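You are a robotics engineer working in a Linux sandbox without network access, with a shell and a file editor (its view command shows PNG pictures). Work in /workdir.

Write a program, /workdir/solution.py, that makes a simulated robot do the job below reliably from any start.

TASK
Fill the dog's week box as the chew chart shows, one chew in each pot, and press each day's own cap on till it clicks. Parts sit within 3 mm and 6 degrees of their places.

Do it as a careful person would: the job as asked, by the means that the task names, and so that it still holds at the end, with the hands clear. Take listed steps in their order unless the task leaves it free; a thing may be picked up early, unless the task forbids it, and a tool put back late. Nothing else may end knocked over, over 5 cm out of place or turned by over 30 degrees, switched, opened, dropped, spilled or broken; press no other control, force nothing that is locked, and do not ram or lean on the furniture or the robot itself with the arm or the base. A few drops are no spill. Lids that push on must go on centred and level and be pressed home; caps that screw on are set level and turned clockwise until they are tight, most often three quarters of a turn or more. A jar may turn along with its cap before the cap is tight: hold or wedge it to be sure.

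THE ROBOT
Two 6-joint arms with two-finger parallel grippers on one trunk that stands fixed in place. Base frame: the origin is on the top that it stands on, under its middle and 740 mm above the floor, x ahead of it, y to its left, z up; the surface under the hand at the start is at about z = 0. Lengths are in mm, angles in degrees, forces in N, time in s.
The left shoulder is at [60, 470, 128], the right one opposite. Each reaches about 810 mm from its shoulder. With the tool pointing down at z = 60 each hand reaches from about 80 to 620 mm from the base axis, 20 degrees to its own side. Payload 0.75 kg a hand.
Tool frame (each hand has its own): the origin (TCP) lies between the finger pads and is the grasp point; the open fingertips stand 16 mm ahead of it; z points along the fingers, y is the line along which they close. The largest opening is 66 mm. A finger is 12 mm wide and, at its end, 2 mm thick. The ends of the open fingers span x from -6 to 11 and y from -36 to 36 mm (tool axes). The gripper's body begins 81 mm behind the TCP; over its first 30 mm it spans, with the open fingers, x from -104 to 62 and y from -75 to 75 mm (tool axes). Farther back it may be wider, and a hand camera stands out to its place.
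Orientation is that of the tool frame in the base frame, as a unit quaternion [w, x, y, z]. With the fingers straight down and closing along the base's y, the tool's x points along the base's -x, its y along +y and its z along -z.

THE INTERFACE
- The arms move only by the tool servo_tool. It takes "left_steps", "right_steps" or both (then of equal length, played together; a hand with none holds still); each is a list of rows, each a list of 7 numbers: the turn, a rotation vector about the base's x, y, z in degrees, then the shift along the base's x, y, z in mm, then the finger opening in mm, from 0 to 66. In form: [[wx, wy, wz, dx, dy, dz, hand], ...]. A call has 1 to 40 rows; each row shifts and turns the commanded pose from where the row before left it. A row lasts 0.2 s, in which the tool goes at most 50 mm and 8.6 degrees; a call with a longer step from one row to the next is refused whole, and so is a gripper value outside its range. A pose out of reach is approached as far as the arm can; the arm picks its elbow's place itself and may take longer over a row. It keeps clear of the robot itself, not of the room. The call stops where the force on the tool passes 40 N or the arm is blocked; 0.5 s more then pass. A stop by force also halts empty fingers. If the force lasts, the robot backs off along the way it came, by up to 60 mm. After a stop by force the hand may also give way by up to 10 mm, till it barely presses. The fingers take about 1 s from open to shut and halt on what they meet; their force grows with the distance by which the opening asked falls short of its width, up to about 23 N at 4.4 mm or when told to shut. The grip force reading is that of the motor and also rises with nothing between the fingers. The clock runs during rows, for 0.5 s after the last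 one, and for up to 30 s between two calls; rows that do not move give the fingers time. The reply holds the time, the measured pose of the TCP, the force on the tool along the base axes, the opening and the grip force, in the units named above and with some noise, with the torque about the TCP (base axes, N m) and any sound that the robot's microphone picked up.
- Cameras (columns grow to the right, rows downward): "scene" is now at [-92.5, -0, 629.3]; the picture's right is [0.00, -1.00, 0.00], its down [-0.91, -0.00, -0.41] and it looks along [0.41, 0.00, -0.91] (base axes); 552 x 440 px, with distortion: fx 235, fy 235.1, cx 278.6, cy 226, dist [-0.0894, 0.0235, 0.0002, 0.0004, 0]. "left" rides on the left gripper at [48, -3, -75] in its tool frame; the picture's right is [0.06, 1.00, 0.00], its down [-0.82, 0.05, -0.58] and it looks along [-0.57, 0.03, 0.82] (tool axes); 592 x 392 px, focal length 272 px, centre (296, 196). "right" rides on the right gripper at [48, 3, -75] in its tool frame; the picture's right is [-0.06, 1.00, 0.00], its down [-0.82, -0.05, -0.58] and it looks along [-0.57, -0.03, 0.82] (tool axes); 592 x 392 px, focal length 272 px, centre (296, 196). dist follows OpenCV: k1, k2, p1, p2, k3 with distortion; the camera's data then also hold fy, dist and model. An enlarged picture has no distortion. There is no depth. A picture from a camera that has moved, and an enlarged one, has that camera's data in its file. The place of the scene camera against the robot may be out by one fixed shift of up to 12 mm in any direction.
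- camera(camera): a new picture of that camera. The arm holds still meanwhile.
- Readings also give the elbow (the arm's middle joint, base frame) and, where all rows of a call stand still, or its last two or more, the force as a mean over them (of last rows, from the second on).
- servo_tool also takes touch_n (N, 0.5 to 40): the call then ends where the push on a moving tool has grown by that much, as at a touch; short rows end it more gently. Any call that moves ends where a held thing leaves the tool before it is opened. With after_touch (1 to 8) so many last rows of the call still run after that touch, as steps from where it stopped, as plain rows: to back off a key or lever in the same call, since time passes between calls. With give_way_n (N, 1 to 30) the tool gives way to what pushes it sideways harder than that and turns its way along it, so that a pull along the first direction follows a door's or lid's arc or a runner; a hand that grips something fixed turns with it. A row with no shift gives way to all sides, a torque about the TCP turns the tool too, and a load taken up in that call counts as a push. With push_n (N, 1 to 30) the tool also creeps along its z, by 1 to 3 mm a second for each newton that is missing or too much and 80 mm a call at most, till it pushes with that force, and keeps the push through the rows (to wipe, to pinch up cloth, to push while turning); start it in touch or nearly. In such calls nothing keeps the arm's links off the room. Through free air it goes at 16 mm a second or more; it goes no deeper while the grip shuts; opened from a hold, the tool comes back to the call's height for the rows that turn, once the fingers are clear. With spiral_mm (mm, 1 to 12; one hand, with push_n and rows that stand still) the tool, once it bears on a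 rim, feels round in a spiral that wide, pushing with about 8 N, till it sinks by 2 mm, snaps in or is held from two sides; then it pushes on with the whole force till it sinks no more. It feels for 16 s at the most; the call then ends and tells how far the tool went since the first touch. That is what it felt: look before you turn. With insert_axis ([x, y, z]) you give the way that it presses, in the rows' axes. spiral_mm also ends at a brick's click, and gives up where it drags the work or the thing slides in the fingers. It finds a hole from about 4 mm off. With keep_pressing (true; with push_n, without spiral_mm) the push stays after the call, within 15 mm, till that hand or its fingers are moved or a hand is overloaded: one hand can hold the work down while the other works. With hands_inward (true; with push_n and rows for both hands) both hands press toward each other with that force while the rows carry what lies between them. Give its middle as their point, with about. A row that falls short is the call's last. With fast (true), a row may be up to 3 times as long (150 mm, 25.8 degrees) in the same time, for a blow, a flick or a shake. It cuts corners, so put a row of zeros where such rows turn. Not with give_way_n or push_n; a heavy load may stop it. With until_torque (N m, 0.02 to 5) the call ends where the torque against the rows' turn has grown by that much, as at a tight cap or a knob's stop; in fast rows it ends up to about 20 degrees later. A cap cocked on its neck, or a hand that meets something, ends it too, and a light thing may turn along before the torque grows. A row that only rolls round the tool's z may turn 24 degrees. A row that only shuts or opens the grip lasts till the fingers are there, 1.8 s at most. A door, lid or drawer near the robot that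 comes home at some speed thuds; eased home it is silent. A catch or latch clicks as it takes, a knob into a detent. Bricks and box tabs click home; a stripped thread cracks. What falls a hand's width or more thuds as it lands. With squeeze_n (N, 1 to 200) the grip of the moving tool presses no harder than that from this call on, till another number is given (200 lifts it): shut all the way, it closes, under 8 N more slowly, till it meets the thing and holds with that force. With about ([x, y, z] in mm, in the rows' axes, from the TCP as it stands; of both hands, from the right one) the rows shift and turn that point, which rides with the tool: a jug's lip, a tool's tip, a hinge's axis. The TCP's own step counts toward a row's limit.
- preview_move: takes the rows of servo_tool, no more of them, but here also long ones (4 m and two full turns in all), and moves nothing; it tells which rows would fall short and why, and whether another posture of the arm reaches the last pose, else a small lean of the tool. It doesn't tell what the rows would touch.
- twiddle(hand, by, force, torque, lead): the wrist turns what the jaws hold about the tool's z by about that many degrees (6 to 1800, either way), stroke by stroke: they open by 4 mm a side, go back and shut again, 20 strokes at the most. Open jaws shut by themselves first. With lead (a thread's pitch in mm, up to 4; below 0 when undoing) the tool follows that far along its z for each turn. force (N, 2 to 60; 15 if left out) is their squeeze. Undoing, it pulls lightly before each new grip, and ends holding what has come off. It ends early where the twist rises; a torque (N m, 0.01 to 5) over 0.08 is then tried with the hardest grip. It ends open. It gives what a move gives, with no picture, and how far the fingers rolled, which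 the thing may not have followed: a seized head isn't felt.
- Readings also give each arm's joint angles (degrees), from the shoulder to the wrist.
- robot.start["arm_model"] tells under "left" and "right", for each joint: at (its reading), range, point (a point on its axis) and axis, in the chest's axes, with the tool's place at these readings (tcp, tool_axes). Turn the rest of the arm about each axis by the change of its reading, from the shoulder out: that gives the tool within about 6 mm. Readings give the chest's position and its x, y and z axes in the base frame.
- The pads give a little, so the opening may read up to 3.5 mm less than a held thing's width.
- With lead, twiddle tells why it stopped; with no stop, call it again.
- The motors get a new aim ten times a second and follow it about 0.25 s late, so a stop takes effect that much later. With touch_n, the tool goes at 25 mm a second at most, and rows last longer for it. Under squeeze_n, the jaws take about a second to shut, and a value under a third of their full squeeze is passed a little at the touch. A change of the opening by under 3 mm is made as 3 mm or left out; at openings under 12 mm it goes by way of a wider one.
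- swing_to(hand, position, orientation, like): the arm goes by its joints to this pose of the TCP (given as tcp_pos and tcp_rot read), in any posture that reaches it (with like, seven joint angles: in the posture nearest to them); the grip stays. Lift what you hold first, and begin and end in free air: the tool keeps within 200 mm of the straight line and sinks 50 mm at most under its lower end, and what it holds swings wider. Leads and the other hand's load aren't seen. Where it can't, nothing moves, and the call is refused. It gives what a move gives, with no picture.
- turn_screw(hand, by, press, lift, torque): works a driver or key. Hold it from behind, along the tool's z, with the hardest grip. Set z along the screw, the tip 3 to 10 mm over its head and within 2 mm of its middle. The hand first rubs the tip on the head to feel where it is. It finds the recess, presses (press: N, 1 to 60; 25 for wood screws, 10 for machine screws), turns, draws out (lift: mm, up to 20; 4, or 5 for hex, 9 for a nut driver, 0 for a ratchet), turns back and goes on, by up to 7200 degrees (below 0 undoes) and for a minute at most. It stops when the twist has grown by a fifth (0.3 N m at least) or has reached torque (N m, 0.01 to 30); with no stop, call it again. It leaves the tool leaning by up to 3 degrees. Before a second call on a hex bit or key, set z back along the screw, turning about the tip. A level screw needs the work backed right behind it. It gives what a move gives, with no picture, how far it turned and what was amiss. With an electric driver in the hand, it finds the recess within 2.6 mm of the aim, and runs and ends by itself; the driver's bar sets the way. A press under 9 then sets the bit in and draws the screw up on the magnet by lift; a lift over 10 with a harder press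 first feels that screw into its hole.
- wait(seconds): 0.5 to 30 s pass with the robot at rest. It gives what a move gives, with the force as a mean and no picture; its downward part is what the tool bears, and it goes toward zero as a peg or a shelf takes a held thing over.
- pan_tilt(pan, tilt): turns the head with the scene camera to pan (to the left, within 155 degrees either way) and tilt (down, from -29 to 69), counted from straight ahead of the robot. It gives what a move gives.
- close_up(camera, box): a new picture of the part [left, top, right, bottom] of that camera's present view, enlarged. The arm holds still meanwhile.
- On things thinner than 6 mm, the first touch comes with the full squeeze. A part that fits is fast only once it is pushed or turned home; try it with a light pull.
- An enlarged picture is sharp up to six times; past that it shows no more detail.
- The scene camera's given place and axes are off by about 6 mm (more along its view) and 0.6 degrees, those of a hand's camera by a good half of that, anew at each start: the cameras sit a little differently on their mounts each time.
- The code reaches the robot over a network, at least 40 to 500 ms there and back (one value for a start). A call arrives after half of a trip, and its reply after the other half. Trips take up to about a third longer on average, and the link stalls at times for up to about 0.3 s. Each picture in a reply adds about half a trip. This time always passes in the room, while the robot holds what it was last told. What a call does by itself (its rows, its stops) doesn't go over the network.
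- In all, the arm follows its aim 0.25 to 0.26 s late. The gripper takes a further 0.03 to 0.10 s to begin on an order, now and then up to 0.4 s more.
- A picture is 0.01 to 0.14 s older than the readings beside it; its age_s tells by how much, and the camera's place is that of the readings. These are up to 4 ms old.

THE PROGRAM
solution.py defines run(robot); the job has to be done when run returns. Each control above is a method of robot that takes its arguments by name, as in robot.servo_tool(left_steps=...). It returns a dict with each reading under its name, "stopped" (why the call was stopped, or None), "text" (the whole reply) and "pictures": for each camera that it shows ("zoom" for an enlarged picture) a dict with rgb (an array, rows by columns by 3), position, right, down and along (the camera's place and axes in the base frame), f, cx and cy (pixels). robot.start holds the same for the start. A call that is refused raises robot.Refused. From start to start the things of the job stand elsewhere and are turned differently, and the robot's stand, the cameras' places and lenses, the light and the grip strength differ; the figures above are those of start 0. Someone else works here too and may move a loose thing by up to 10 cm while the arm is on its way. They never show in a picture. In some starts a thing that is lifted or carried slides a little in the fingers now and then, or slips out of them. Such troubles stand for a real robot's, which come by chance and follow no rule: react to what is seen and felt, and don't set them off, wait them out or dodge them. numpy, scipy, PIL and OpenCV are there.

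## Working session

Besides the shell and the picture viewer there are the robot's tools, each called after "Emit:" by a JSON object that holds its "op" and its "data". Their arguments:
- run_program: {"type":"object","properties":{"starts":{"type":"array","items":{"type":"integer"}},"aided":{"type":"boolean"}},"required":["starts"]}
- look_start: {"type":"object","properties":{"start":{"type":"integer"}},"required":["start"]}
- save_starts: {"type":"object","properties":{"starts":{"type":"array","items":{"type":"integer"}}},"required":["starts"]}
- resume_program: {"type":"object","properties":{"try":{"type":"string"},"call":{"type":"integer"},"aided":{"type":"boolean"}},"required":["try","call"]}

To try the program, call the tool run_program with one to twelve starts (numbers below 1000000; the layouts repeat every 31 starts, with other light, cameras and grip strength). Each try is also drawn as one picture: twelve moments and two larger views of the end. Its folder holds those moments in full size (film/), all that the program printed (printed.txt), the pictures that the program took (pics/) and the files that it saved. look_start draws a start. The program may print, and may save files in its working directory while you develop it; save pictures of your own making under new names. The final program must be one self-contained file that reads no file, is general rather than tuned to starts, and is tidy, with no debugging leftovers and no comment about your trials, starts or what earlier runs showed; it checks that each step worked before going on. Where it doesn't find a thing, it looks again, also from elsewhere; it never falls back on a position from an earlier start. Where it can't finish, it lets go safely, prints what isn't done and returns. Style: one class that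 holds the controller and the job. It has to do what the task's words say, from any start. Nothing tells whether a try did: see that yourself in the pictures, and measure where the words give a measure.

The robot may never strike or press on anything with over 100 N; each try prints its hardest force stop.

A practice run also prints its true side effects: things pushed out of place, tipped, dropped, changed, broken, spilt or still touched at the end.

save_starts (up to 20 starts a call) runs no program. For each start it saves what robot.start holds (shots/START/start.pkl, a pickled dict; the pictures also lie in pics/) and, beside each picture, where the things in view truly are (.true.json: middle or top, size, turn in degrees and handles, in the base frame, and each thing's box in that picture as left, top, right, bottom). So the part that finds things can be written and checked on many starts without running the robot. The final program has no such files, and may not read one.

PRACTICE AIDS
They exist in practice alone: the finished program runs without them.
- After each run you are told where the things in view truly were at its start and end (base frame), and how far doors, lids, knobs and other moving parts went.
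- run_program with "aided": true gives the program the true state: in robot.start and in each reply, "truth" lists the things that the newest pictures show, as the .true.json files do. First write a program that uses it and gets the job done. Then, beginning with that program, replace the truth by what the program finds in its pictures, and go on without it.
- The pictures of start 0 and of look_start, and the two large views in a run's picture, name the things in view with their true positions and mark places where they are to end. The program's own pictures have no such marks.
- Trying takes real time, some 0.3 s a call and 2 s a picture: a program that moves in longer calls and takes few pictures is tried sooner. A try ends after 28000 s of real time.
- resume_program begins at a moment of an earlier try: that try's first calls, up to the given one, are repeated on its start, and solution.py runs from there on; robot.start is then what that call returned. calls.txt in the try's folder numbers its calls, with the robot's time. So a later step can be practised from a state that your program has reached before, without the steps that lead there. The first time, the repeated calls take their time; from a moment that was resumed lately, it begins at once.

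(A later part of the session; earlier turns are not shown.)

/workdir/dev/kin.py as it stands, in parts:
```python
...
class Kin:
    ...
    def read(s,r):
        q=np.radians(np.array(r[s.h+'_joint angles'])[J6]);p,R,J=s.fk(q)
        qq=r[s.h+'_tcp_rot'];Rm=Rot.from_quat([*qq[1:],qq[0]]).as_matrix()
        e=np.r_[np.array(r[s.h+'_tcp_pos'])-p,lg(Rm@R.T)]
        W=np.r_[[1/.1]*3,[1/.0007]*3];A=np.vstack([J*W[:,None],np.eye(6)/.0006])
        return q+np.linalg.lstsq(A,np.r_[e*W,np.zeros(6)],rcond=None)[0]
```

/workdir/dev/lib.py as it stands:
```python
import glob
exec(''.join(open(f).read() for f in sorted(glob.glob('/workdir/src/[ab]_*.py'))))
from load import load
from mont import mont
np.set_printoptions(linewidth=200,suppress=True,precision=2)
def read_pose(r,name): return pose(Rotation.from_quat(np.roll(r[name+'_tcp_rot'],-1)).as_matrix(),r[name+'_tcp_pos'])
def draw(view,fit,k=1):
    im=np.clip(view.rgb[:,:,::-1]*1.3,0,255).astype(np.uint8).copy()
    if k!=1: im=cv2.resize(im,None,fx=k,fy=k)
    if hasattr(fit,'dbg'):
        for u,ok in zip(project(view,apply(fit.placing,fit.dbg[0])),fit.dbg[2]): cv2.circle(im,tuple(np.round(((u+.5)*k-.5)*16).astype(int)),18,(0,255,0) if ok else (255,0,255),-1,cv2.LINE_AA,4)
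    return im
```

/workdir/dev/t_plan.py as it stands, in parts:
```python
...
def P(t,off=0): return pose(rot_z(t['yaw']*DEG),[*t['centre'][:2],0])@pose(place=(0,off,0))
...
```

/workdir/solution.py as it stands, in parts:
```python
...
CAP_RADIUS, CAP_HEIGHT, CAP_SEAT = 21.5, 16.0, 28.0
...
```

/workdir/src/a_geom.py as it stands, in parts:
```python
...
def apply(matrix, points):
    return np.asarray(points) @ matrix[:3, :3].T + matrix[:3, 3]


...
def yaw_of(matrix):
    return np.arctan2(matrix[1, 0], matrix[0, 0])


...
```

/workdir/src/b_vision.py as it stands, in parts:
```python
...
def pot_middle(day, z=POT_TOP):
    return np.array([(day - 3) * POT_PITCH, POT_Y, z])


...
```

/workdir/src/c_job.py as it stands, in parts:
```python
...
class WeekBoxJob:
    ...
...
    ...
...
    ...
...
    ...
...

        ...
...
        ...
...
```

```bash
            self.move(arm, self.joints(arm, pose(place=(0, 0, height)) @ self.tool(arm)))

    def hover(self, arm, goal, height):
        """Go to where the shoulder alone can lower the tool to the goal."""
        q = self.joints(arm, goal)
        self.move(arm, q - np.eye(6)[1] * height / np.hypot(*(goal[:3, 3] - arm.shoulder)[:2]))

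    def line_up(self, arm, point, target, tolerance):
        """Steer a point of the tool over a target, for the shoulder to lower it; returns how far it has to go.

        point and target are asked anew after each correction, so they may look again.
        """
        for tries_left in range(6, -1, -1):
            goal, held = target(), point()
            q = arm.q.copy()
            for _ in range(2):
                slopes = point_slopes(arm, q + arm.offsets[:6], held)[:3]
                q[1] += (goal - apply(self.tool(arm, q), held))[2] / slopes[2, 1]
            miss = goal - apply(self.tool(arm, q), held)
            _log('line_up', miss[:2])  # DEV
            if np.linalg.norm(miss) < tolerance * (1 if tries_left > 2 else 1.5) or not tries_left:
                require(np.linalg.norm(miss) < 3 * tolerance, f"the {arm.name} hand does not get to its place")
                return apply(self.tool(arm), held)[2] - goal[2]
            joints = [0, 1, 2] if np.linalg.norm(miss) > 3 else [1, 3, 4] if np.sin(q[4]) > 0.5 else [0, 1, 4]
            q[joints] += np.linalg.solve(slopes[:, joints], miss)
            self.follow(arm, [np.r_[q[0], arm.q[1], q[2:]]])

    def lower(self, arm, point, z, learn=True):
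        """Bring a point of the tool to the height z by the shoulder."""
        for _ in range(3):
            height = z - apply(self.tool(arm), point)[2]
            if abs(height) < 1.2:
                break
            self.lift(arm, height, learn)

    def push(self, arm, point, force):
        """Press straight down with this force at a point of the tool."""
        torques = self.slopes(arm, point)[2] * -force
        aim = self.aim(arm, arm.q, np.tanh(torques / STIFFNESS / FRICTION * 4))
        first = inverse(arm, arm.command)
        self.send(arm, [first + share * (aim + torques / STIFFNESS - first) for share in (0.33, 0.67, 1, 1, 1)])

    def relax(self, arm):
        self.send(arm, [self.aim(arm, arm.q)] * 2)

    def grip(self, arm, opening, **options):
        arm.opening = float(np.clip(opening, 0, 66))
        self.send(arm, [inverse(arm, arm.command)] * 2, **options)

    # ------------------------------------------------------------ seeing with the hand's camera

    def hand_view(self, arm, points=None):
        """A picture from the hand, enlarged round these world points, with the camera's true pose."""
        if points is None:
            picture = self.robot.camera(camera=arm.name)["pictures"][arm.name]
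        else:
            plain = make_view(self.robot.start["pictures"][arm.name], arm.gains)
            pixels = project(plain, apply(inv(self.tool(arm) @ arm.mount), points))
            half = np.minimum(max(np.ptp(pixels, axis=0) / plain.size) * plain.size / 2 + (18, 12), plain.size / 2)
            middle = np.clip((pixels.max(0) + pixels.min(0)) / 2, half, plain.size - half)
            box = [int(edge) for edge in np.r_[middle - half, middle + half]]
            picture = self.robot.close_up(camera=arm.name, box=box)["pictures"]["zoom"]
        view = make_view(picture, arm.gains)
        if points is None and not arm.held and arm.width > 20:
            self.find_mount(arm, view)
        view.pose = self.tool(arm) @ arm.mount
        view.covers = [apply(inv(arm.mount), finger_shape(side, arm.width - 1)) for side in (-1, 1)]
        return view

    def find_mount(self, arm, view):
        """Refine where the camera sits against the fingertips that it sees."""
        arm.finger_shifts = arm.finger_shifts[-20:] + [find_fingers(view, inv(arm.given_mount), arm.width)]
        shifts, trust = (np.array(column) for column in zip(*arm.finger_shifts))
        agree = trust / (1 + ((shifts[:, None] - shifts) ** 2).sum(2)) ** 2
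        weights = agree[(agree.sum(1) * trust ** 0.5).argmax()]
        middle = weights @ shifts / weights.sum()
        weights = trust / (1 + ((shifts - middle) ** 2).sum(1) / 2) ** 2
        arm.mount = arm.given_mount @ pose(place=-weights @ shifts / weights.sum())

    def parts(self, thing, placing=None):
        if thing.kind == "box":
            return box_parts(inv(placing)[:3, 3], self.capped)
        return [(cap_shape() if thing.kind == "cap" else chew_shape(thing.colour), thing.colour)]

    def locate(self, arm, thing, view, reach=0.0):
        """Fit a standing thing in a hand's view; this refines both its place and the arm's offsets."""
        covers = view.covers + ([apply(inv(arm.mount) @ arm.grasp, self.parts(arm.held)[0][0])] if arm.held else [])
        expected = placing = inv(view.pose) @ thing.pose
        parts = self.parts(thing, placing)
        own = np.r_[np.full(2, 6 if reach > 5 else 1.5), 0.2, 0.1 * DEG, 0.1 * DEG, (1.5 if reach else 0.3) * DEG]
        if reach:
            sides = CHEWS[thing.colour][0] if thing.kind == "chew" else None
            turns = np.arange(-180, 180, 45) / sides if sides else (-3, 0, 3) if thing.kind == "box" else (0,)
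            placing = best_shift(view, parts, placing, covers, reach, np.array(turns) * DEG)
        if thing.kind == "chew":
            expected, own[5] = expected @ pose(rot_z(yaw_of(inv(expected) @ placing))), 10 * DEG
        slopes = np.c_[self.slopes(arm, apply(inv(self.tool(arm)), thing.pose[:3, 3])), np.eye(6)[:, :2]]
        slopes = -np.kron(np.eye(2), (view.pose @ expected)[:3, :3].T) @ slopes
        spread = slopes @ arm.offset_doubt @ slopes.T + np.diag(own ** 2)
        fit = fit_outline(view, parts, placing, expected, spread, covers, (10, 6, 4, 3) if reach else (6, 4, 3))
        if fit.share < 0.5:
            return False
        gain = arm.offset_doubt @ slopes.T @ np.linalg.inv(spread)
        arm.offsets = arm.offsets + gain @ step_of(inv(expected) @ fit.placing)
        arm.offset_doubt = arm.offset_doubt - gain @ (spread - np.linalg.inv(np.linalg.inv(spread) + fit.weight)) @ gain.T
        view.pose = self.tool(arm) @ arm.mount
        thing.pose = level_pose(view.pose @ fit.placing, thing.pose[2, 3])
        return True

    def locate_held(self, arm, view):
        """Fit the held thing in a hand's view; this refines how it sits between the fingers."""
        expected, parts = inv(arm.mount) @ arm.grasp, self.parts(arm.held)
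        spread = np.diag(np.r_[2, 2, 1.5, 1.5 * DEG, 1.5 * DEG, 5 * DEG] ** 2)
        fit = fit_outline(view, parts, expected, expected, spread, view.covers, (10, 6, 4, 3))
        if fit.share < 0.7:
            slid = best_shift(view, parts, expected, view.covers, 10, (0,))
            again = fit_outline(view, parts, slid, expected, spread * 9, view.covers, (16, 10, 6, 4, 3))
            fit = again if again.share > fit.share + 0.1 else fit
        if fit.share > 0.5:
            arm.grasp = arm.mount @ fit.placing
        return fit.share > 0.5

    def holds(self, arm):
        least, most = HOLDS[arm.held.kind].widths
        return least < arm.width < most

    def look(self, arm, thing, reach=0.0, enlarged=False):
        """Find a thing, and what the hand holds, in a new picture from the hand."""
        view = self.hand_view(arm, apply(thing.pose, self.parts(thing)[0][0] * (1.7, 1.7, 1)) if enlarged else None)
        if arm.held:
            require(self.holds(arm), f"the {arm.held.name} has left the fingers")
            require(self.locate_held(arm, view) or arm.held.kind == "chew", f"the {arm.held.name} sits askew in the fingers")
        require(self.locate(arm, thing, view, reach) or not reach and self.locate(arm, thing, view, 10),
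                f"the {thing.name} is not where it was")
        arm.sighted = True
        return view

    def chew_in_pot(self, view, day):
        return chew_shown(view, apply(self.box.pose, np.vstack([ring(r, 29, 12, pot_middle(day)) for r in (2, 5, 8)])))

    def cap_is_seated(self, view, day):
        """Whether the day's cap lies level and centred on its pot."""
        expected = inv(view.pose) @ self.box.pose @ pose(place=pot_middle(day, CAP_SEAT + 0.5))
        spread = np.diag(np.r_[2, 2, 2, 5 * DEG, 5 * DEG, DEG] ** 2)
        fit = fit_outline(view, [(cap_shape(), DAYS[day])], expected, expected, spread, view.covers, (10, 6, 4, 3))
        off = inv(expected) @ fit.placing
        _log('seat', day, off[:3, 3], tilt_of(off) / DEG, fit.share)  # DEV
        return fit.share > 0.5 and np.linalg.norm(off[:3, 3]) < 2.5 and tilt_of(off) < 5 * DEG

    # ------------------------------------------------------------ seeing with the scene camera

    def scene_view(self):
        tiles = [self.robot.close_up(camera="scene", box=[left, top, left + 240, top + 200])["pictures"]["zoom"]
                 for top in (16, 200) for left in (0, 156, 312)]
        picture = join_tiles(tiles)
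        return make_view(picture, white_balance(picture))

    def survey(self):
        """Find the box, the chart, the dish and the loose caps and chews, with both arms out of the way."""
        for arm in self.arms:
            self.park(arm)
        view = self.scene_view()
        box, chart = find_box(view, self.capped), find_chart(view)
        self.chart = self.chart if chart is None else chart
        require(box is not None, "the week box is not to be seen")
        require(self.chart is not None, "the chew chart is not to be seen")
        self.box = make_thing("box", "wood", box)
        self.menu = [known or read for known, read in zip(self.menu, read_chart(view, self.chart))]
        self.capped = {day for day in range(7) if self.cap_on_pot(view, day)}
        covers = [apply(box, np.vstack([points for points, _ in box_parts(np.zeros(3), self.capped)]) * (1.02, 1.08, 1)),
                  apply(self.chart, chart_parts()[0][0])]
        above = from_above(view, (360, -20), (400, 640), 10, [apply(inv(view.pose), points) for points in covers])
        dish = find_dish(above)
        self.dish = self.dish if dish is None else dish
        self.loose = []
        wanted = Counter([DAYS[day] for day in range(7) if day not in self.capped])
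        wanted.update(self.menu[day] for day in range(7) if day not in self.filled and self.menu[day])
        for colour in sorted(wanted, key=lambda colour: (colour in CHEWS, colour == "joint")):
            spots = [spot for spot in find_spots(above, colour) if not self.explained(spot, colour)]
            self.loose += [make_thing("chew" if colour in CHEWS else "cap", colour, pose(place=(*spot[:2], self.floor(spot))))
                           for spot in spots[:wanted[colour]]]
        _surveyed(self, view)  # DEV

    def cap_on_pot(self, view, day):
        top = np.vstack([ring(r, CAP_SEAT + HEIGHT, 16, pot_middle(day)) for r in (12, 16)])
        tints = sample(view.tints, project(view, apply(inv(view.pose) @ self.box.pose, top))[None])[0]
        return likeness(tints, DAYS[day]).mean() > 0.45

    def explained(self, spot, colour):
        """Whether a spot of colour belongs to a thing already found, or has proved to be nothing."""
        return any(np.hypot(*(spot - thing.pose[:3, 3])[:2]) < (32 if thing.kind == "cap" else 14) for thing in self.loose)

    def floor(self, place):
        on_dish = self.dish is not None and (np.abs(apply(inv(self.dish), place)[:2]) < DISH_HALF).all()
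        return DISH_FLOOR if on_dish else 0.0

    # ------------------------------------------------------------ planning

    def obstacles(self, arm, target=None):
        """All that the hand has to keep off when it works on the target."""
        shift = np.r_[arm.offsets[6:], 0]
        found = [post(shift, 53, 25, 4), post(shift - (20, 0, 0), 28, 600, 8), post(shift, 2000, -8, 1)]
        for other in self.arms:
            found += [post(other.shoulder + shift, 108, 20, 4), post(other.shoulder + shift, 72, 170, 8)]
        if self.chart is not None:
            slope, half = 1 / np.tan(CHART_LEAN), (CHART_SIZE[0] / 2, CHART_DEPTH / 2)
            found.append(block(self.chart @ pose(place=(0, half[1], 0)), half, 5, 2 + half[1] * slope, 8, slope))
        return np.array(found + self.low_things(target))

    def low_things(self, target=None):
        found = [post(thing.pose[:3, 3], CAP_RADIUS if thing.kind == "cap" else 10, thing.pose[2, 3] + HEIGHT, 3)
                 for thing in self.loose if thing is not target]
        if self.dish is not None and not (target and self.floor(target.pose[:3, 3])):
            found.append(block(self.dish, DISH_HALF, 10, 12, 3))
        if self.box:
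            found.append(block(self.box.pose, BOARD_HALF, 4, BOARD_TOP, 3))
            found += [post(apply(self.box.pose, pot_middle(day)), *((CAP_RADIUS, 45) if day in self.capped else (POT_RADIUS, POT_TOP)), 2)
                      for day in range(7) if target != day]
        return found

    def effort(self, arm, stance, opening, obstacles):
        """How near a stance comes to obstacles and to the ends of the joints' ranges."""
        tool = stance_pose(stance)
        q = self.joints(arm, tool)
        strain = np.exp(np.minimum(np.maximum(JOINT_RANGE[0] - q, q - JOINT_RANGE[1]) / JOINT_MARGIN, 5)).sum()
        if strain > 3:
            return TOO_TIGHT * strain
        room = np.maximum(*gaps(apply(tool, hand_points(round(opening))), obstacles)).min(1) / obstacles[:, 8]
        return TOO_TIGHT * (strain + np.exp(-max(room.min(), -5)))

    def stances(self, arm, place, opening, target=None, yaws=YAWS, leans=LEANS):
        """For each lean that works, the cost and stance of the best way to have the grip point at a place."""
        obstacles, best = self.obstacles(arm, target), {}
        bearing = np.arctan2(*(place - arm.shoulder)[1::-1])
        for lean in leans:
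            for roll in wrap(np.asarray(yaws) - bearing):
                stance = np.r_[place, bearing + roll, lean]
                effort = self.effort(arm, stance, opening, obstacles)
                if effort < TOO_TIGHT:
                    effort = max(effort, self.effort(arm, at_height(stance, CARRY_HEIGHT), opening, obstacles))
                cost = effort + (lean / (24 * DEG)) ** 2 + 0.15 * roll ** 2
                if effort < TOO_TIGHT and cost < best.get(lean, (np.inf,))[0]:
                    best[lean] = (cost, stance)
        return best

    def grips(self, arm, thing, place=None, **choices):
        """The ways to hold a thing, where it stands or with its foot at another place."""
        hold = HOLDS[thing.kind]
        foot = thing.pose[:3, 3] if place is None else place
        return self.stances(arm, foot + (0, 0, hold.height), hold.opening, thing, **choices)

    def pot_stances(self, arm, kind, day):
        foot = apply(self.box.pose, pot_middle(day, CAP_SEAT + 1))
        return self.stances(arm, foot + (0, 0, HOLDS[kind].height), 54 if kind == "cap" else 26, day, YAWS + yaw_of(self.box.pose))

    def cheapest(self, picks, puts):
        """The best carry, given each arm's ways to pick a thing and to put it: cost, arm and both stances."""
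        carries = [(pick[lean][0] + put[lean][0], arm, pick[lean][1], put[lean][1])
                   for arm, pick, put in zip(self.arms, picks, puts) for lean in pick if lean in put]
        return min(carries, key=lambda carry: carry[0], default=(np.inf, None, None, None))

    def free_spots(self, near, count):
        """Places on the bare mat with room round them, spread out and the nearest first."""
        grid = np.array([(x, y, 0.0) for x in range(120, 481, 20) for y in range(-400, 401, 20)])
        room = gaps(grid, np.delete(self.obstacles(self.arms[0]), 2, 0))[0].min(0)
        spots = []
        for spot in grid[np.argsort(np.linalg.norm(grid - near, axis=1) - 4 * np.minimum(room, 70))]:
            if len(spots) < count and room[(grid == spot).all(1)] > 48 and all(np.linalg.norm(spot - other) > 55 for other in spots):
                spots.append(spot)
        return spots

    def plan(self, things, day):
        """Which of these things to take toward the day's pot, and how: straight there or first to the mat."""
        puts = [self.pot_stances(arm, things[0].kind, day) for arm in self.arms]
        picks = [[self.grips(arm, thing) for arm in self.arms] for thing in things]
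        plans = [(*self.cheapest(pick, puts), thing, True) for thing, pick in zip(things, picks)]
        if min(plan[0] for plan in plans) > 3:
            for spot in self.free_spots((250, 0, 0), 12):
                there = [self.grips(arm, things[0], spot, yaws=YAWS[::2]) for arm in self.arms]
                onward = 3 + self.cheapest(there, puts)[0]
                for thing, pick in zip(things, picks):
                    cost, *carry = self.cheapest(pick, there)
                    plans.append((cost + onward, *carry, thing, False))
        best = min(plans, key=lambda plan: plan[0])
        _log('plan', day, things[0].name, best[0], best[1] and best[1].name, best[2], best[3], best[5])  # DEV
        require(np.isfinite(best[0]), f"no hand can take the {things[0].name} to its pot")
        return best[1:]

    def route(self, arm, goal, day=None):
        """Stances on a clear way to the goal that takes a held thing over the bare mat where it can."""
        def unwound(stance):
            bearing = np.arctan2(*(stance[:3] - arm.shoulder)[1::-1])
            return np.r_[stance[:3], bearing + wrap(stance[3] - bearing), stance[4]]

        def spaced(corners):
            pace = 24 if arm.held else 36
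            legs = [np.linspace(first, last, int(max(np.linalg.norm((last - first)[:3]) / pace,
                                                     np.linalg.norm((last - first)[3:]) / (7 * DEG))) + 2)[1:]
                    for first, last in zip(corners, corners[1:])]
            return np.vstack(legs)

        start, goal = unwound(stance_of(self.tool(arm))), unwound(goal)
        ends = [[goal]] + [[goal + np.r_[side * self.box.pose[:3, 1], 0, 0], goal] for side in (-65, 55) if day is not None]
        stops = [[]]
        for bearing in np.arange(-100, 41, 20) * arm.side * DEG:
            for radius in (270, 360, 450):
                place = arm.shoulder[:2] + rot_z(bearing)[:2, 0] * radius
                stops += [[np.r_[place, (start[2] + goal[2]) / 2, yaw, 0]] for yaw in (start[3], (start[3] + goal[3]) / 2, goal[3])]
        obstacles, below = self.obstacles(arm, arm.held), np.array(self.low_things(arm.held))
        paths = [spaced([start, *stop, *end]) for stop in stops for end in ends]
        costs = [0.1 * len(path) + (0.4 * (gaps(path, below)[0].min(0) < 15).sum() if arm.held else 0) for path in paths]
        opening = max(arm.width, arm.opening)
        least = max(self.effort(arm, stance, opening, obstacles) for stance in (start, goal))
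        best = (np.inf, None)
        for number in np.argsort(costs):
            if costs[number] + 2 * least >= best[0] - 0.2:
                break
            worst = least
            for stance in paths[number]:
                worst = max(worst, self.effort(arm, stance, opening, obstacles))
                if costs[number] + 2 * worst >= best[0] or worst > max(TOO_TIGHT, least + 1):
                    break
            else:
                best = (costs[number] + 2 * worst, paths[number])
        require(best[1] is not None, f"the {arm.name} hand has no clear way")
        _log('route', len(best[1]), 'cost %.1f least %.1f' % (best[0], least))  # DEV
        return best[1]

    def travel(self, arm, goal, day=None):
        path = [self.joints(arm, stance_pose(stance)) for stance in self.route(arm, goal, day)]
        before = ([arm.q] + path)[-2]
        self.follow(arm, path[:-1] + [before + share * (path[-1] - before) for share in (0.6, 0.9, 1)])

    def park(self, arm):
        if not arm.parked:
            self.rise(arm, LOOK_HEIGHT)
            outward = arm.side * 30 * DEG
            arm.opening = HOLDS["cap"].opening
            self.travel(arm, np.r_[arm.shoulder + rot_z(outward) @ (240, 0, 62), outward, 0])
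            if not arm.finger_shifts:
                self.hand_view(arm)
            arm.parked = True

    def approach(self, arm, stance, thing):
        """Bring the empty hand over a stance and find the thing from there."""
        self.park(self.arms[arm is self.arms[0]])
        if not arm.sighted:
            self.travel(arm, at_height(stance, LOOK_HEIGHT + 20))
            self.look(arm, thing, 34)
        self.travel(arm, at_height(stance, LOOK_HEIGHT if thing.kind == "cap" else CARRY_HEIGHT))
        return self.look(arm, thing, 20)

    # ------------------------------------------------------------ handling things

    def pick(self, arm, thing, stance):
        hold = HOLDS[thing.kind]
        arm.opening = hold.opening
        self.approach(arm, stance, thing)

        def over(height):
            return np.r_[thing.pose[:3, 3] + (0, 0, hold.height + height), stance[3:]]
        self.move(arm, self.joints(arm, stance_pose(over(26))))
        self.look(arm, thing, 4, enlarged=True)
        if thing.kind == "chew" and CHEWS[thing.colour][2] < CHEWS[thing.colour][1] / 2:
            sides = CHEWS[thing.colour][0]
            flats = self.grips(arm, thing, yaws=yaw_of(thing.pose) + np.arange(sides) * 2 * np.pi / sides, leans=stance[4:])
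            if flats:
                stance = flats[stance[4]][1]
                if abs(wrap(stance[3] - stance_of(self.tool(arm))[3])) > 50 * DEG:
                    self.rise(arm, CARRY_HEIGHT)
                    self.travel(arm, at_height(stance, CARRY_HEIGHT))
                self.move(arm, self.joints(arm, stance_pose(over(20))))
                self.look(arm, thing, 4, enlarged=True)
        self.hover(arm, stance_pose(over(0)), 8)
        self.line_up(arm, lambda: GRIP, lambda: over(0)[:3], 1.2)
        self.lower(arm, GRIP, over(0)[2])
        _log('at grip', apply(inv(self.tool(arm)), over(0)[:3]) - GRIP)  # DEV
        self.grip(arm, 0, squeeze_n=hold.squeeze)
        arm.held, arm.lean, arm.grasp = thing, stance[4], inv(self.tool(arm)) @ thing.pose
        arm.grasp[1, 3] = 0
        require(self.holds(arm), f"the fingers missed the {thing.name}")
        self.rise(arm, CARRY_HEIGHT)
        require(self.holds(arm), f"the {thing.name} has left the fingers")

    def holding(self, arm, stance, place):
        """The tool's pose near a stance that has the held thing upright with its foot at a place."""
        axes = tool_axes(*stance[3:])
        turn = np.cross(axes @ arm.grasp[:3, 2], (0, 0, 1))
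        axes = rot(turn * min(1, 12 * DEG / (np.linalg.norm(turn) + 1e-9))) @ axes
        return pose(axes, place - axes @ arm.grasp[:3, 3])

    def release(self, arm, gap):
        """Open by a gap and go clear above what was held."""
        self.grip(arm, arm.width + gap, squeeze_n=200)
        arm.held = None
        self.lift(arm, 26)

    def set_down(self, arm, stance):
        self.travel(arm, at_height(stance, CARRY_HEIGHT))
        self.locate_held(arm, self.hand_view(arm))
        self.hover(arm, self.holding(arm, stance, np.r_[stance[:2], 0]), 10)
        self.lower(arm, arm.grasp[:3, 3], 0.5, learn=False)
        self.release(arm, 14)

    def over_pot(self, arm, day, z, tolerance):
        """Line the held thing up for the shoulder to lower its foot to the height z in the pot's middle."""
        def target():
            self.look(arm, self.box)
            return apply(self.box.pose, pot_middle(day, z))
        return self.line_up(arm, lambda: arm.grasp[:3, 3], target, tolerance)

    def bring(self, arm, day, stance, z, height):
        """Carry the held thing to hover over its place at the height z in the day's pot."""
        self.travel(arm, at_height(stance, CARRY_HEIGHT), day)
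        self.look(arm, self.box, 20)
        self.hover(arm, self.holding(arm, stance, apply(self.box.pose, pot_middle(day, z))), height)

    def put_in_pot(self, arm, day, stance):
        self.bring(arm, day, stance, 28, 18)
        self.over_pot(arm, day, 30, 1.0)
        self.lower(arm, arm.grasp[:3, 3], 28)
        _log('at release', apply(inv(self.box.pose) @ self.tool(arm), arm.grasp[:3, 3]) - pot_middle(day, 0))  # DEV
        self.release(arm, 8)
        self.grip(arm, HOLDS["chew"].opening)
        require(self.chew_in_pot(self.look(arm, self.box), day) == self.menu[day], f"no chew shows in {DAYS[day]}'s pot")
        self.filled.add(day)

    def put_on_pot(self, arm, day, stance):
        self.bring(arm, day, stance, 40, 10)
        self.over_pot(arm, day, 42, 1.0)
        clicks = self.clicks
        for _ in range(3):
            self.lower(arm, arm.grasp[:3, 3], 39.5)
            self.lift(arm, -self.over_pot(arm, day, POT_TOP - 0.5, 0.5) - 5.5, learn=False)
            self.look(arm, self.box)
            cap = pose(place=-pot_middle(day, 0)) @ inv(self.box.pose) @ self.tool(arm) @ arm.grasp
            _log('engaged', cap[:3, 3], tilt_of(cap) / DEG)  # DEV
            if self.clicks > clicks or cap[2, 3] < POT_TOP - 3 and tilt_of(cap) < 6 * DEG:
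                break
        else:
            raise RuntimeError(f"the {DAYS[day]} cap does not go over its pot")
        self.release(arm, 14)
        self.capped.add(day)
        if self.clicks > clicks:
            self.clicked.add(day)

    def press(self, day):
        """Press the cap that lies on the day's pot with the shut fingertips till it clicks."""
        top = CAP_SEAT + HEIGHT + 1
        place = apply(self.box.pose, pot_middle(day, top + 5))
        ways = [(cost + (arm.parked or abs(wrap(stance[3] - stance_of(self.tool(arm))[3])) / 2), arm, stance) for arm in self.arms
                for cost, stance in self.stances(arm, place, 20, day, YAWS + yaw_of(self.box.pose)).values()]
        require(ways, f"no hand reaches {DAYS[day]}'s pot")
        _, arm, stance = min(ways, key=lambda way: way[0])
        arm.opening = HOLDS["cap"].opening
        require(self.cap_is_seated(self.approach(arm, stance, self.box), day), f"the {DAYS[day]} cap lies askew")
        self.grip(arm, 6, squeeze_n=200)
        point, axes = TIP + (np.clip(stance[4] / DEG, -4, 4), 0, 0), tool_axes(*stance[3:])

        def target():
            self.look(arm, self.box)
            return apply(self.box.pose, pot_middle(day, top))
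        self.hover(arm, pose(axes, apply(self.box.pose, pot_middle(day, top)) - axes @ point), 9)
        self.lift(arm, -self.line_up(arm, lambda: point, target, 1.2), learn=False)
        clicks = self.clicks
        for force in range(8, 44, 4):
            self.push(arm, point, force)
            _log('push', force, apply(inv(self.box.pose) @ self.tool(arm), point) - pot_middle(day, 0), self.reply[arm.name + '_force'])  # DEV
            if self.clicks > clicks or self.reply["stopped"]:
                break
        self.relax(arm)
        self.lift(arm, 25, learn=False)
        require(self.clicks > clicks, f"the {DAYS[day]} cap does not click")
        self.clicked.add(day)

    def recover(self):
        """Set down what a hand still holds and bring the hands up."""
        for arm in self.arms:
            if arm.held and self.holds(arm):
                self.rise(arm, CARRY_HEIGHT)
                ways = [way for spot in self.free_spots(apply(self.tool(arm), GRIP), 8)
                        for way in self.grips(arm, arm.held, spot, leans=[arm.lean]).values()]
                require(ways, f"there is no room to set the {arm.held.name} down")
                self.set_down(arm, min(ways, key=lambda way: way[0])[1])
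            elif arm.held:
                self.grip(arm, arm.width + 10, squeeze_n=200)
                arm.held = None

    # ------------------------------------------------------------ the job

    def fetch(self, colour, day, put):
        things = [thing for thing in self.loose if thing.colour == colour]
        require(things, f"no loose {colour} {'chew' if colour in CHEWS else 'cap'} is to be seen")
        arm, pick, place, thing, direct = self.plan(things, day)
        self.pick(arm, thing, pick)
        if direct:
            put(arm, day, place)
        else:
            self.set_down(arm, place)
        self.loose = [other for other in self.loose if other is not thing]

    def fill(self, day):
        require(self.menu[day], f"the chart's row for {DAYS[day]} is not to be read")
        self.fetch(self.menu[day], day, self.put_in_pot)

    def close(self, day):
        if day not in self.capped:
            self.fetch(DAYS[day], day, self.put_on_pot)
        if day in self.capped - self.clicked:
            self.press(day)

    def next_step(self, setbacks):
        """All chews come first, then the caps, from the right arm outward; a step that failed waits its turn."""
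        days = sorted(range(7), key=lambda day: np.linalg.norm(apply(self.box.pose, pot_middle(day)) - self.arms[1].shoulder))
        for action, due in ((self.fill, set(days) - self.filled), (self.close, self.filled - (self.clicked & self.capped))):
            steps = [(action, day) for day in days if day in due and setbacks[action, day] < 6]
            if steps:
                return min(steps, key=lambda step: setbacks[step] // 2)
        return None

    def work(self):
        self.note(self.robot.pan_tilt(pan=0, tilt=60))
        setbacks = Counter()
        for _ in range(80):
            step = None
            try:
                self.recover()
                self.survey()
                step = self.next_step(setbacks)
                if step is None:
                    break
                step[0](step[1])
            except (RuntimeError, self.robot.Refused) as trouble:
                print(f"Trying again: {trouble}.")
                _log('TROUBLE', trouble)  # DEV
                setbacks[step] += 1
                if setbacks[None] > 8:
                    break
        undone = [f"{DAYS[day]}'s {'cap' if day in self.filled else 'chew and cap'}" for day in range(7) if day not in self.clicked]
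        print("Not done: " + ", ".join(undone) + "." if undone else "The week box is filled and closed.")


def run(robot):
    WeekBoxJob(robot).work()
EOF
cat > dev/rec.py <<'EOF'

import pickle as _pk, os as _os, time as _time, traceback as _tb
_OUT=open('dev.txt','w')
np.set_printoptions(linewidth=220,suppress=True,precision=2)
def _log(*a): print(f'[{len(_R.log)-1}]',*[round(float(x),2) if isinstance(x,(float,np.floating)) else x for x in a],file=_OUT,flush=True)
log=_log
class _Rec:
    def __init__(s,robot):
        global _R; _R=s
        s._r=robot; s.start=robot.start; s.Refused=robot.Refused; s.log=[('start',{},s._strip(robot.start),'')]; s.tag=''; s.truth={}; s.now=[]; s._t(robot.start)
    def _t(s,r):
        if r.get('truth'): s.now=r['truth']; s.truth.update({t['name']:t for t in r['truth']})
    def _strip(s,r):
        r=dict(r); r['pictures']={c:{k:v for k,v in p.items() if k!='rgb'} for c,p in r.get('pictures',{}).items()}; return r
    def __getattr__(s,n):
        f=getattr(s._r,n)
        def g(**k):
            r=f(**k); s.log.append((n,k,s._strip(r),s.tag)); s._t(r)
            if r.get('stopped'): log('STOPPED',r['stopped'])
            if r.get('heard'): log('SOUND',r['heard'])
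            if n=='servo_tool':
                for l in r.get('text','').split('\n'):
                    if ':' not in l[:28] and l.strip(): log('TEXT',l[:200])
            return r
        return g
    def save(s): _pk.dump(s.log,open('log.pkl','wb'))
_fit=fit_outline;_N=[0];_FITS=[]
def fit_outline(view,parts,*a,**k):
    _DBG[:]=[];f=_fit(view,parts,*a,**k);n=len(_R.log)-1;_N[0]+=1;_R.fit=f
    if view.size[0]>1000: return f
    _FITS.append((n,view.pose,parts[0][1],a,f))
    im=(255*np.clip(view.rgb[:,:,::-1]/230,0,1)**.7).astype(np.uint8).copy()
    if _DBG:
        for u,ok in zip(project(view,apply(f.placing,_DBG[0])),_DBG[2]): cv2.circle(im,tuple(np.round(u*16).astype(int)),16,(0,255,0) if ok else (255,0,255),-1,cv2.LINE_AA,4)
    cv2.putText(im,f'{n} {parts[0][1]} {f.share:.2f}',(4,18),0,.6,(0,255,255),2)
    cv2.imwrite(f'fit_{n:04d}_{_N[0]:04d}.jpg',im,[1,80]);log('fit',parts[0][1],f.share)
    return f
def _surveyed(s,view):
    n=len(_R.log)-1;im=np.clip(view.rgb[:,:,::-1],0,255).astype(np.uint8).copy()
    for t in s.loose:
        u=project(view,apply(inv(view.pose),t.pose[:3,3]+(0,0,10))).astype(int);cv2.putText(im,t.colour[:3],tuple(u+(12,-12)),0,.5,(0,255,255),1)
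    cv2.imwrite(f'sv_{n:04d}.jpg',im,[1,85])
    log('SURVEY box',s.box.pose[:2,3],yaw_of(s.box.pose)/DEG,'pots',''.join((s.chew_in_pot(view,d) or '-')[0] for d in range(7)),'filled',sorted(s.filled),'capped',sorted(s.capped),'loose',' '.join('%s(%d,%d)'%(t.colour[:3],*t.pose[:2,3]) for t in s.loose))
EOF
cat > dev/full.py <<'EOF'
def run(robot):
    robot=_Rec(robot);t=_time.time();job=WeekBoxJob(robot)
    try: job.work()
    except Exception: log('CRASH',_tb.format_exc());print(_tb.format_exc()[-600:])
    finally: log('END calls',len(robot.log),'real',_time.time()-t,'sim',job.reply['time_s']);robot.save();_pk.dump(_FITS,open('fits.pkl','wb'))
EOF
cat > dev/build.sh <<'EOF'
#!/bin/bash
# dev/build.sh [extra dev files]; with none, the final program (lines marked DEV are left out)
cd /workdir
if [ $# -gt 0 ]; then cat src/[a-c]_*.py dev/rec.py "$@" > solution.py
else cat src/[a-c]_*.py | grep -v '# DEV$' > solution.py; fi
python3 -m py_compile solution.py && wc -l solution.py
EOF
cat > dev/t_plan.py <<'EOF'
from lib import *
import pickle,time,sys
exec(open('src/c_job.py').read())
LOG=[]
def _log(*a): LOG.append(a)
def P(t,off=0): return pose(rot_z(t['yaw']*DEG),[*t['centre'][:2],0])@pose(place=(0,off,0))
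LAY=pickle.load(open('dev/layouts.pkl','rb'))
for s in map(int,sys.argv[1:]) if sys.argv[1:] else range(31):
    T=LAY[s];J=WeekBoxJob(SimpleNamespace(start=pickle.load(open(f'shots/{s}/start.pkl','rb'))));t0=time.time()
    J.box=make_thing('box','wood',P(T['week box']));J.chart=P(T['chew chart'],-92);J.dish=P(T['chew dish']);J.menu='flea joint skin joint joint skin joint'.split()
    J.loose=[make_thing('cap',d,P(T[d+' cap'])) for d in DAYS]+[make_thing('chew',n[0].split()[0],pose(place=(0,0,4))@P(t)) for n,t in T.items() if isinstance(n,tuple)]
    out=[];worst=0
    def go(arm,goal,day=None):
        global worst
        p=J.route(arm,goal,day);arm.q=J.joints(arm,stance_pose(goal));worst=max(worst,max(J.effort(arm,x,arm.opening,J.obstacles(arm,arm.held)) for x in p))
    def park(arm): o=arm.side*30*DEG;go(arm,np.r_[arm.shoulder+rot_z(o)@(240,0,62),o,0])
    for a in J.arms: park(a)
    for k in range(30):
        st=J.next_step(Counter())
        if st is None: break
        day=st[1];fill=st[0]==J.fill;col=J.menu[day] if fill else DAYS[day]
        try:
            arm,pick,put,thing,direct=J.plan([t for t in J.loose if t.colour==col],day);c=LOG[-1][3]
            arm.width=arm.opening=HOLDS[thing.kind].opening;go(arm,at_height(pick,70));arm.held=thing;go(arm,at_height(put,70),day if direct else None);arm.held=None;park(arm)
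            out.append(f"{arm.name[0].upper()}{pick[4]/DEG:.0f}"+('' if direct else '>')+(f'({c:.0f})' if c>6 else ''))
        except RuntimeError as e: out.append('FAIL '+str(e));direct=True;thing=None
        if direct:
            J.loose=[t for t in J.loose if t is not thing]
            if fill: J.filled.add(day)
            else: J.capped.add(day);J.clicked.add(day)
            if fill and len(J.filled)==7: out.append('|')
        else: thing.pose=pose(place=(*put[:2],0))
    print(s,' '.join(out),'worst %.1f'%worst,'%.0fs'%(time.time()-t0),flush=True)
EOF
nproc; time python3 dev/t_plan.py 0 1 2 13
```

```text
2Traceback (most recent call last):
  File "/workdir/dev/t_plan.py", line 23, in <module>
    arm,pick,put,thing,direct=J.plan([t for t in J.loose if t.colour==col],day);c=LOG[-1][3]
                              ~~~~~~^^^^^^^^^^^^^^^^^^^^^^^^^^^^^^^^^^^^^^^^^^^
  File "<string>", line 406, in plan
  File "<string>", line 386, in pot_stances
  File "<string>", line 365, in stances
  File "<string>", line 340, in obstacles
  File "<string>", line 345, in low_things
AttributeError: 'int' object has no attribute 'pose'

real	0m0.411s
user	0m0.473s
sys	0m0.074s
```

```bash
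cd /workdir && python3 - <<'EOF'
s=open('src/c_job.py').read()
def R(a,b,n=1):
    global s
    assert s.count(a)>=1,a
    s=s.replace(a,b)
R('''    def obstacles(self, arm, target=None):
        """All that the hand has to keep off when it works on the target."""''','''    def obstacles(self, arm, target=None, pot=None):
        """All that the hand has to keep off when it works on the target thing or on a day's pot."""''')
R("self.low_things(target))","self.low_things(target, pot))")
R("def low_things(self, target=None):","def low_things(self, target=None, pot=None):")
R("for day in range(7) if target != day]","for day in range(7) if day != pot]")
R("def stances(self, arm, place, opening, target=None, yaws=YAWS, leans=LEANS):","def stances(self, arm, place, opening, obstacles, yaws=YAWS, leans=LEANS):")
R('''        obstacles, best = self.obstacles(arm, target), {}
        bearing = np.arctan2(*(place - arm.shoulder)[1::-1])''','''        bearing, best = np.arctan2(*(place - arm.shoulder)[1::-1]), {}''')
R("hold.opening, thing, **choices)","hold.opening, self.obstacles(arm, thing), **choices)")
R('''    def pot_stances(self, arm, kind, day):
        foot = apply(self.box.pose, pot_middle(day, CAP_SEAT + 1))
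        return self.stances(arm, foot + (0, 0, HOLDS[kind].height), 54 if kind == "cap" else 26, day, YAWS + yaw_of(self.box.pose))
''','''    def pot_stances(self, arm, day, z, opening):
        place = apply(self.box.pose, pot_middle(day, z))
        return self.stances(arm, place, opening, self.obstacles(arm, pot=day), YAWS + yaw_of(self.box.pose))
''')
R("puts = [self.pot_stances(arm, things[0].kind, day) for arm in self.arms]","""hold = HOLDS[things[0].kind]
        puts = [self.pot_stances(arm, day, CAP_SEAT + 1 + hold.height, hold.opening - 8) for arm in self.arms]""")
R('''        place = apply(self.box.pose, pot_middle(day, top + 5))
''','')
R("self.stances(arm, place, 20, day, YAWS + yaw_of(self.box.pose)).values()]","self.pot_stances(arm, day, top + 5, 6).values()]")
open('src/c_job.py','w').write(s)
EOF
time python3 dev/t_plan.py 0 1 2 13
```

```text
0 L0> R0 L10 L10 L0 L0 L0 L0 | R0 R0 R0 R0 R0 R10 R20 worst 1.2 4sTraceback (most recent call last):
  File "/workdir/dev/t_plan.py", line 10, in <module>
    J.box=make_thing('box','wood',P(T['week box']));J.chart=P(T['chew chart'],-92);J.dish=P(T['chew dish']);J.menu='flea joint skin joint joint skin joint'.split()
                                                                                            ~^^^^^^^^^^^^^
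KeyError: 'chew dish'

real	0m4.368s
user	0m4.526s
sys	0m0.036s
```

```bash
cd /workdir && python3 - <<'EOF'
s=open('dev/t_plan.py').read()
s=s.replace("J.dish=P(T['chew dish']);","J.dish=P(T.get('chew dish') or dict(yaw=-90,centre=np.mean([t['centre'] for n,t in T.items() if isinstance(n,tuple)],0)));")
open('dev/t_plan.py','w').write(s)
EOF
(python3 dev/t_plan.py $(seq 0 15) > /tmp/a.txt 2>&1 &  python3 dev/t_plan.py $(seq 16 30) > /tmp/b.txt 2>&1; wait); cat /tmp/a.txt /tmp/b.txt
```

```text
0 L0> R0 L10 L10 L0 L0 L0 L0 | R0 R0 R0 R0 R0 R10 R20 worst 1.2 4s
1 L0> R0 L20 L10 L0 L0 L0 L0 | R0 R0 R0 R0 L0 L20 R-10> L0 worst 0.6 5s
2 L0> R0 L0> R0 L20 L10 L0 L0 L0 | R-10 R0 R0 R0 R0 R10 R-20 worst 0.6 5s
3 L10 L10 L0 L0 L-10 L0 L0 | R0 R10 R10 R20 L10 R0> L0 R0> L0 worst 1.1 4s
4 L0> R0 L0> R0 L0> R0 L20 L10 L0 L0 | R0 R0 R0 R0 R0 R10 R20 worst 1.2 6s
5 L0> R0 L20 L10 L0 L0 L0 L0 | R10 R0 R0 R10 L10 R0> L0 R0> L0 worst 1.1 5s
6 L20 L10 L0 L0 L0 L0 L0 | R0 L10 L0 R10 R20 L0 R0> L0 worst 0.6 4s
7 L0> R0 L0> R0 L20 L10 L0 L0 L0 | R0 R0 R0 R0 R0 R10 R10 worst 0.8 5s
8 L0> R0 L0> R0 L0> R0 L20 L10 L0 L0 | R0 R0 R0 R0 R0 R10 L0 worst 0.1 8s
9 L0> R0 L0> R0 L20 L10 L10 L0 L0 | R-10 R0 R0 R-10 R10 R20 L10 worst 1.0 6s
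10 R20 R10 R20 L0> R10 L20 L10 L0 | R0 R0 R0 R10 R10 R20 L10 worst 1.3 5s
11 L0 L0 L0 L0 L0 L0 L0 | R10> L0 R10> L0 L10 R0> L0 L0 R0> L0 R0> L0 worst 0.8 6s
12 L0> R0 L0> R0 L0> R0 L0> R0 L0> R0 L20 L10 | R0 R-10 R0 R0 R0 R10 R-20 worst 0.7 10s
13 L0> R0 L0> R0 L20 L10 L0 L0 L0 | R-10 R0 R0 R0 R0 R10 R20 worst 0.9 6s
14 L0> R0 L0> R0 L20 L10 L0 L0 L0 | R0 R0 R0 R0 R10 R20 L20 worst 0.5 5s
15 L0> R0 L0> R0 L20 L10 L0 L0 L0 | R10 R0 R-10 R-10 L0 R10 L20 worst 0.7 5s
16 L0> R0 L0> R0 L20 L10 L0 L0 L0 | R0 R0 R0 R0 L0 R20 R0> L0 worst 0.3 5s
17 L0> R0 L0> R0 L0> R0 L20 L10 L0 L0 | R0 R0 R0 R0 R0 R0 R10 worst 0.3 6s
18 L20 L10 L0 L0 L0 L0 L0 | R0 R0 R20 R10 R20 R0> L0 R0> L0 worst 1.2 4s
19 L0> R0 L20 L10 L0 L0 L0 L0 | R0 R0 R10 L0 R20 R0> L0 R0> L0 worst 0.5 6s
20 L0 L10 L0 L10 L0 L20 L30 | R0 R0 R0 R0 R0 R0 R0 worst 0.6 4s
21 L0> R0 L0> R0 L0> R0 L20 L10 L0 L0 | R0 R0 R0 R0 R0 R0 R10 worst 0.7 6s
22 L20 L10 L0 L0 L0 L0 L0 | R0 R0 R10 R20 R-10> L0 R0> L0 R0> L0 worst 0.8 6s
23 L0> R0 L0> R0 L20 L10 L0 L0 L0 | R0 R0 R0 R0 R10 R20 L10 worst 0.7 6s
24 L0> R0 L20 L20 L10 L0 L0 L0 | R0 R0 R0 R0 R10 R20 R0> L0 worst 1.2 5s
25 R20 R20 L20 L10 L0 L0 L0 | R0 R0 R0 R0 L10 R20 R0> L0 worst 0.5 5s
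26 L0> R0 L0> R0 L20 L10 L0 L0 L0 | R0 R0 R0 R10 R0 R10 R-20 worst 0.6 7s
27 L0> R0 L0> R0 L0> R0 L20 L10 L0 L0 | R0 R0 R0 R0 R0 R10 R10 worst 0.9 6s
28 L0> R0 L0> R0 L20 L10 L0 L0 L0 | R0 R0 R0 R0 R10 R20 L0 worst 0.2 5s
29 L0> R0 L0> R0 L20 L10 L0 L0 L0 | R0 R0 R0 R0 L10 R20 R0> L0 worst 1.3 6s
30 L0> R0 L20 L10 L0 L0 L0 L0 | R0 R0 R0 R10 R20 R0> L0 L10 worst 0.4 5s
```

```bash
cd /workdir && dev/build.sh dev/full.py
```

```text
1320 solution.py
```

Emit:
{"op": "run_program", "data": {"starts": [0,1], "aided": true}}

```text
start 0: the program ran to its end; ended at 1149 s after 746 calls; force stops 1, the hardest at 40 N; side effects: none; picture: runs/011_start0/film.png
truly, at the start (base frame, mm): week box middle [163.0, -16.0, 18.0], turned -87.0 degrees; flea chew middle [300.0, 313.0, 12.0], turned -120.0 degrees; joint chew middle [318.0, 270.0, 12.0], turned -95.0 degrees; skin chew middle [326.0, 361.0, 12.0], turned -70.0 degrees; joint chew middle [345.0, 319.0, 12.0], turned -45.0 degrees; joint chew middle [340.0, 233.0, 12.0], turned -20.0 degrees; skin chew middle [271.0, 266.0, 12.0], turned 5.0 degrees; joint chew middle [390.0, 319.0, 12.0], turned 30.0 degrees; sunday cap middle [477.0, -459.0, 8.0], turned -14.0 degrees; monday cap middle [301.0, -234.0, 8.0], turned 150.0 degrees; tuesday cap middle [378.0, -472.0, 8.0], turned 163.0 degrees; wednesday cap middle [426.0, -227.0, 8.0], turned -75.0 degrees; thursday cap middle [271.0, -73.0, 8.0], turned 32.0 degrees; friday cap middle [154.0, -282.0, 8.0], turned -75.0 degrees; saturday cap middle [341.0, -341.0, 8.0], turned -69.0 degrees; chew dish middle [331.0, 295.0, 6.0], turned -120.0 degrees
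truly, at the end (base frame, mm): week box middle [165.0, -18.0, 18.0], turned -87.0 degrees; sunday cap middle [170.0, 120.0, 36.0], turned 93.0 degrees; monday cap middle [172.0, 74.0, 36.0], turned 153.0 degrees; tuesday cap middle [174.0, 28.0, 36.0], turned -119.0 degrees; wednesday cap middle [177.0, -18.0, 36.0], turned 2.0 degrees; thursday cap middle [179.0, -64.0, 36.0], turned 49.0 degrees; friday cap middle [182.0, -110.0, 36.0], turned -57.0 degrees; saturday cap middle [184.0, -156.0, 36.0], turned -34.0 degrees; chew dish middle [331.0, 295.0, 6.0], turned -120.0 degrees
Trying again: the monday cap does not go over its pot.
Trying again: the monday cap does not go over its pot.
Trying again: the week box is not to be seen.
Trying again: the week box is not to be seen.
Trying again: the week box is not to be seen.
Trying again: the week box is not to be seen.
Trying again: the week box is not to be seen.
Trying again: the week box is not to be seen.
Trying again: the week box is not to be seen.
Trying again: the week box is not to be seen.
Trying again: the week box is not to be seen.
The week box is filled and closed.

start 1: the program ran to its end; ended at 1956 s after 966 calls; force stops 0; side effects: none; picture: runs/011_start1/film.png
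truly, at the start (base frame, mm): week box middle [301.0, -7.0, 18.0], turned -93.0 degrees; flea chew middle [89.0, 237.0, 12.0], turned -107.0 degrees; joint chew middle [116.0, 200.0, 12.0], turned -82.0 degrees; skin chew middle [103.0, 291.0, 12.0], turned -57.0 degrees; joint chew middle [131.0, 254.0, 12.0], turned -32.0 degrees; joint chew middle [145.0, 168.0, 12.0], turned -7.0 degrees; skin chew middle [71.0, 185.0, 12.0], turned 18.0 degrees; joint chew middle [175.0, 264.0, 12.0], turned 43.0 degrees; sunday cap middle [98.0, -340.0, 8.0], turned -133.0 degrees; monday cap middle [95.0, -137.0, 8.0], turned 105.0 degrees; tuesday cap middle [105.0, 44.0, 8.0], turned 155.0 degrees; wednesday cap middle [340.0, -311.0, 8.0], turned -152.0 degrees; thursday cap middle [199.0, -98.0, 8.0], turned 116.0 degrees; friday cap middle [74.0, -249.0, 8.0], turned 59.0 degrees; saturday cap middle [410.0, -430.0, 8.0], turned -110.0 degrees; chew chart middle [475.0, 81.0, 133.0], turned -90.0 degrees
truly, at the end (base frame, mm): week box middle [300.0, -6.0, 18.0], turned -92.0 degrees; joint chew middle [309.0, -51.0, 22.0], turned -69.0 degrees; joint chew middle [310.0, -8.0, 22.0], turned -18.0 degrees; sunday cap middle [318.0, 132.0, 36.0], turned -122.0 degrees; monday cap middle [316.0, 86.0, 36.0], turned 133.0 degrees; tuesday cap middle [314.0, 40.0, 36.0], turned 137.0 degrees; wednesday cap middle [180.0, -205.0, 8.0], turned -125.0 degrees; thursday cap middle [180.0, -107.0, 8.0], turned 146.0 degrees; friday cap middle [308.0, -98.0, 36.0], turned 56.0 degrees; saturday cap middle [306.0, -144.0, 36.0], turned -23.0 degrees; chew dish middle [123.0, 227.0, 6.0], turned -107.0 degrees
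Trying again: the skin chew is not where it was.
Trying again: the skin chew is not where it was.
Trying again: the friday cap sits askew in the fingers.
Trying again: the friday cap lies askew.
Trying again: the thursday cap sits askew in the fingers.
Trying again: the thursday cap sits askew in the fingers.
Trying again: the wednesday cap sits askew in the fingers.
Trying again: the wednesday cap sits askew in the fingers.
Trying again: the thursday cap sits askew in the fingers.
Trying again: the thursday cap sits askew in the fingers.
Trying again: the wednesday cap sits askew in the fingers.
Trying again: the wednesday cap sits askew in the fingers.
Trying again: the thursday cap sits askew in the fingers.
Trying again: the thursday cap sits askew in the fingers.
Trying again: the wednesday cap sits askew in the fingers.
Trying again: the wednesday cap sits askew in the fingers.
Not done: wednesday's cap, thursday's cap.
```

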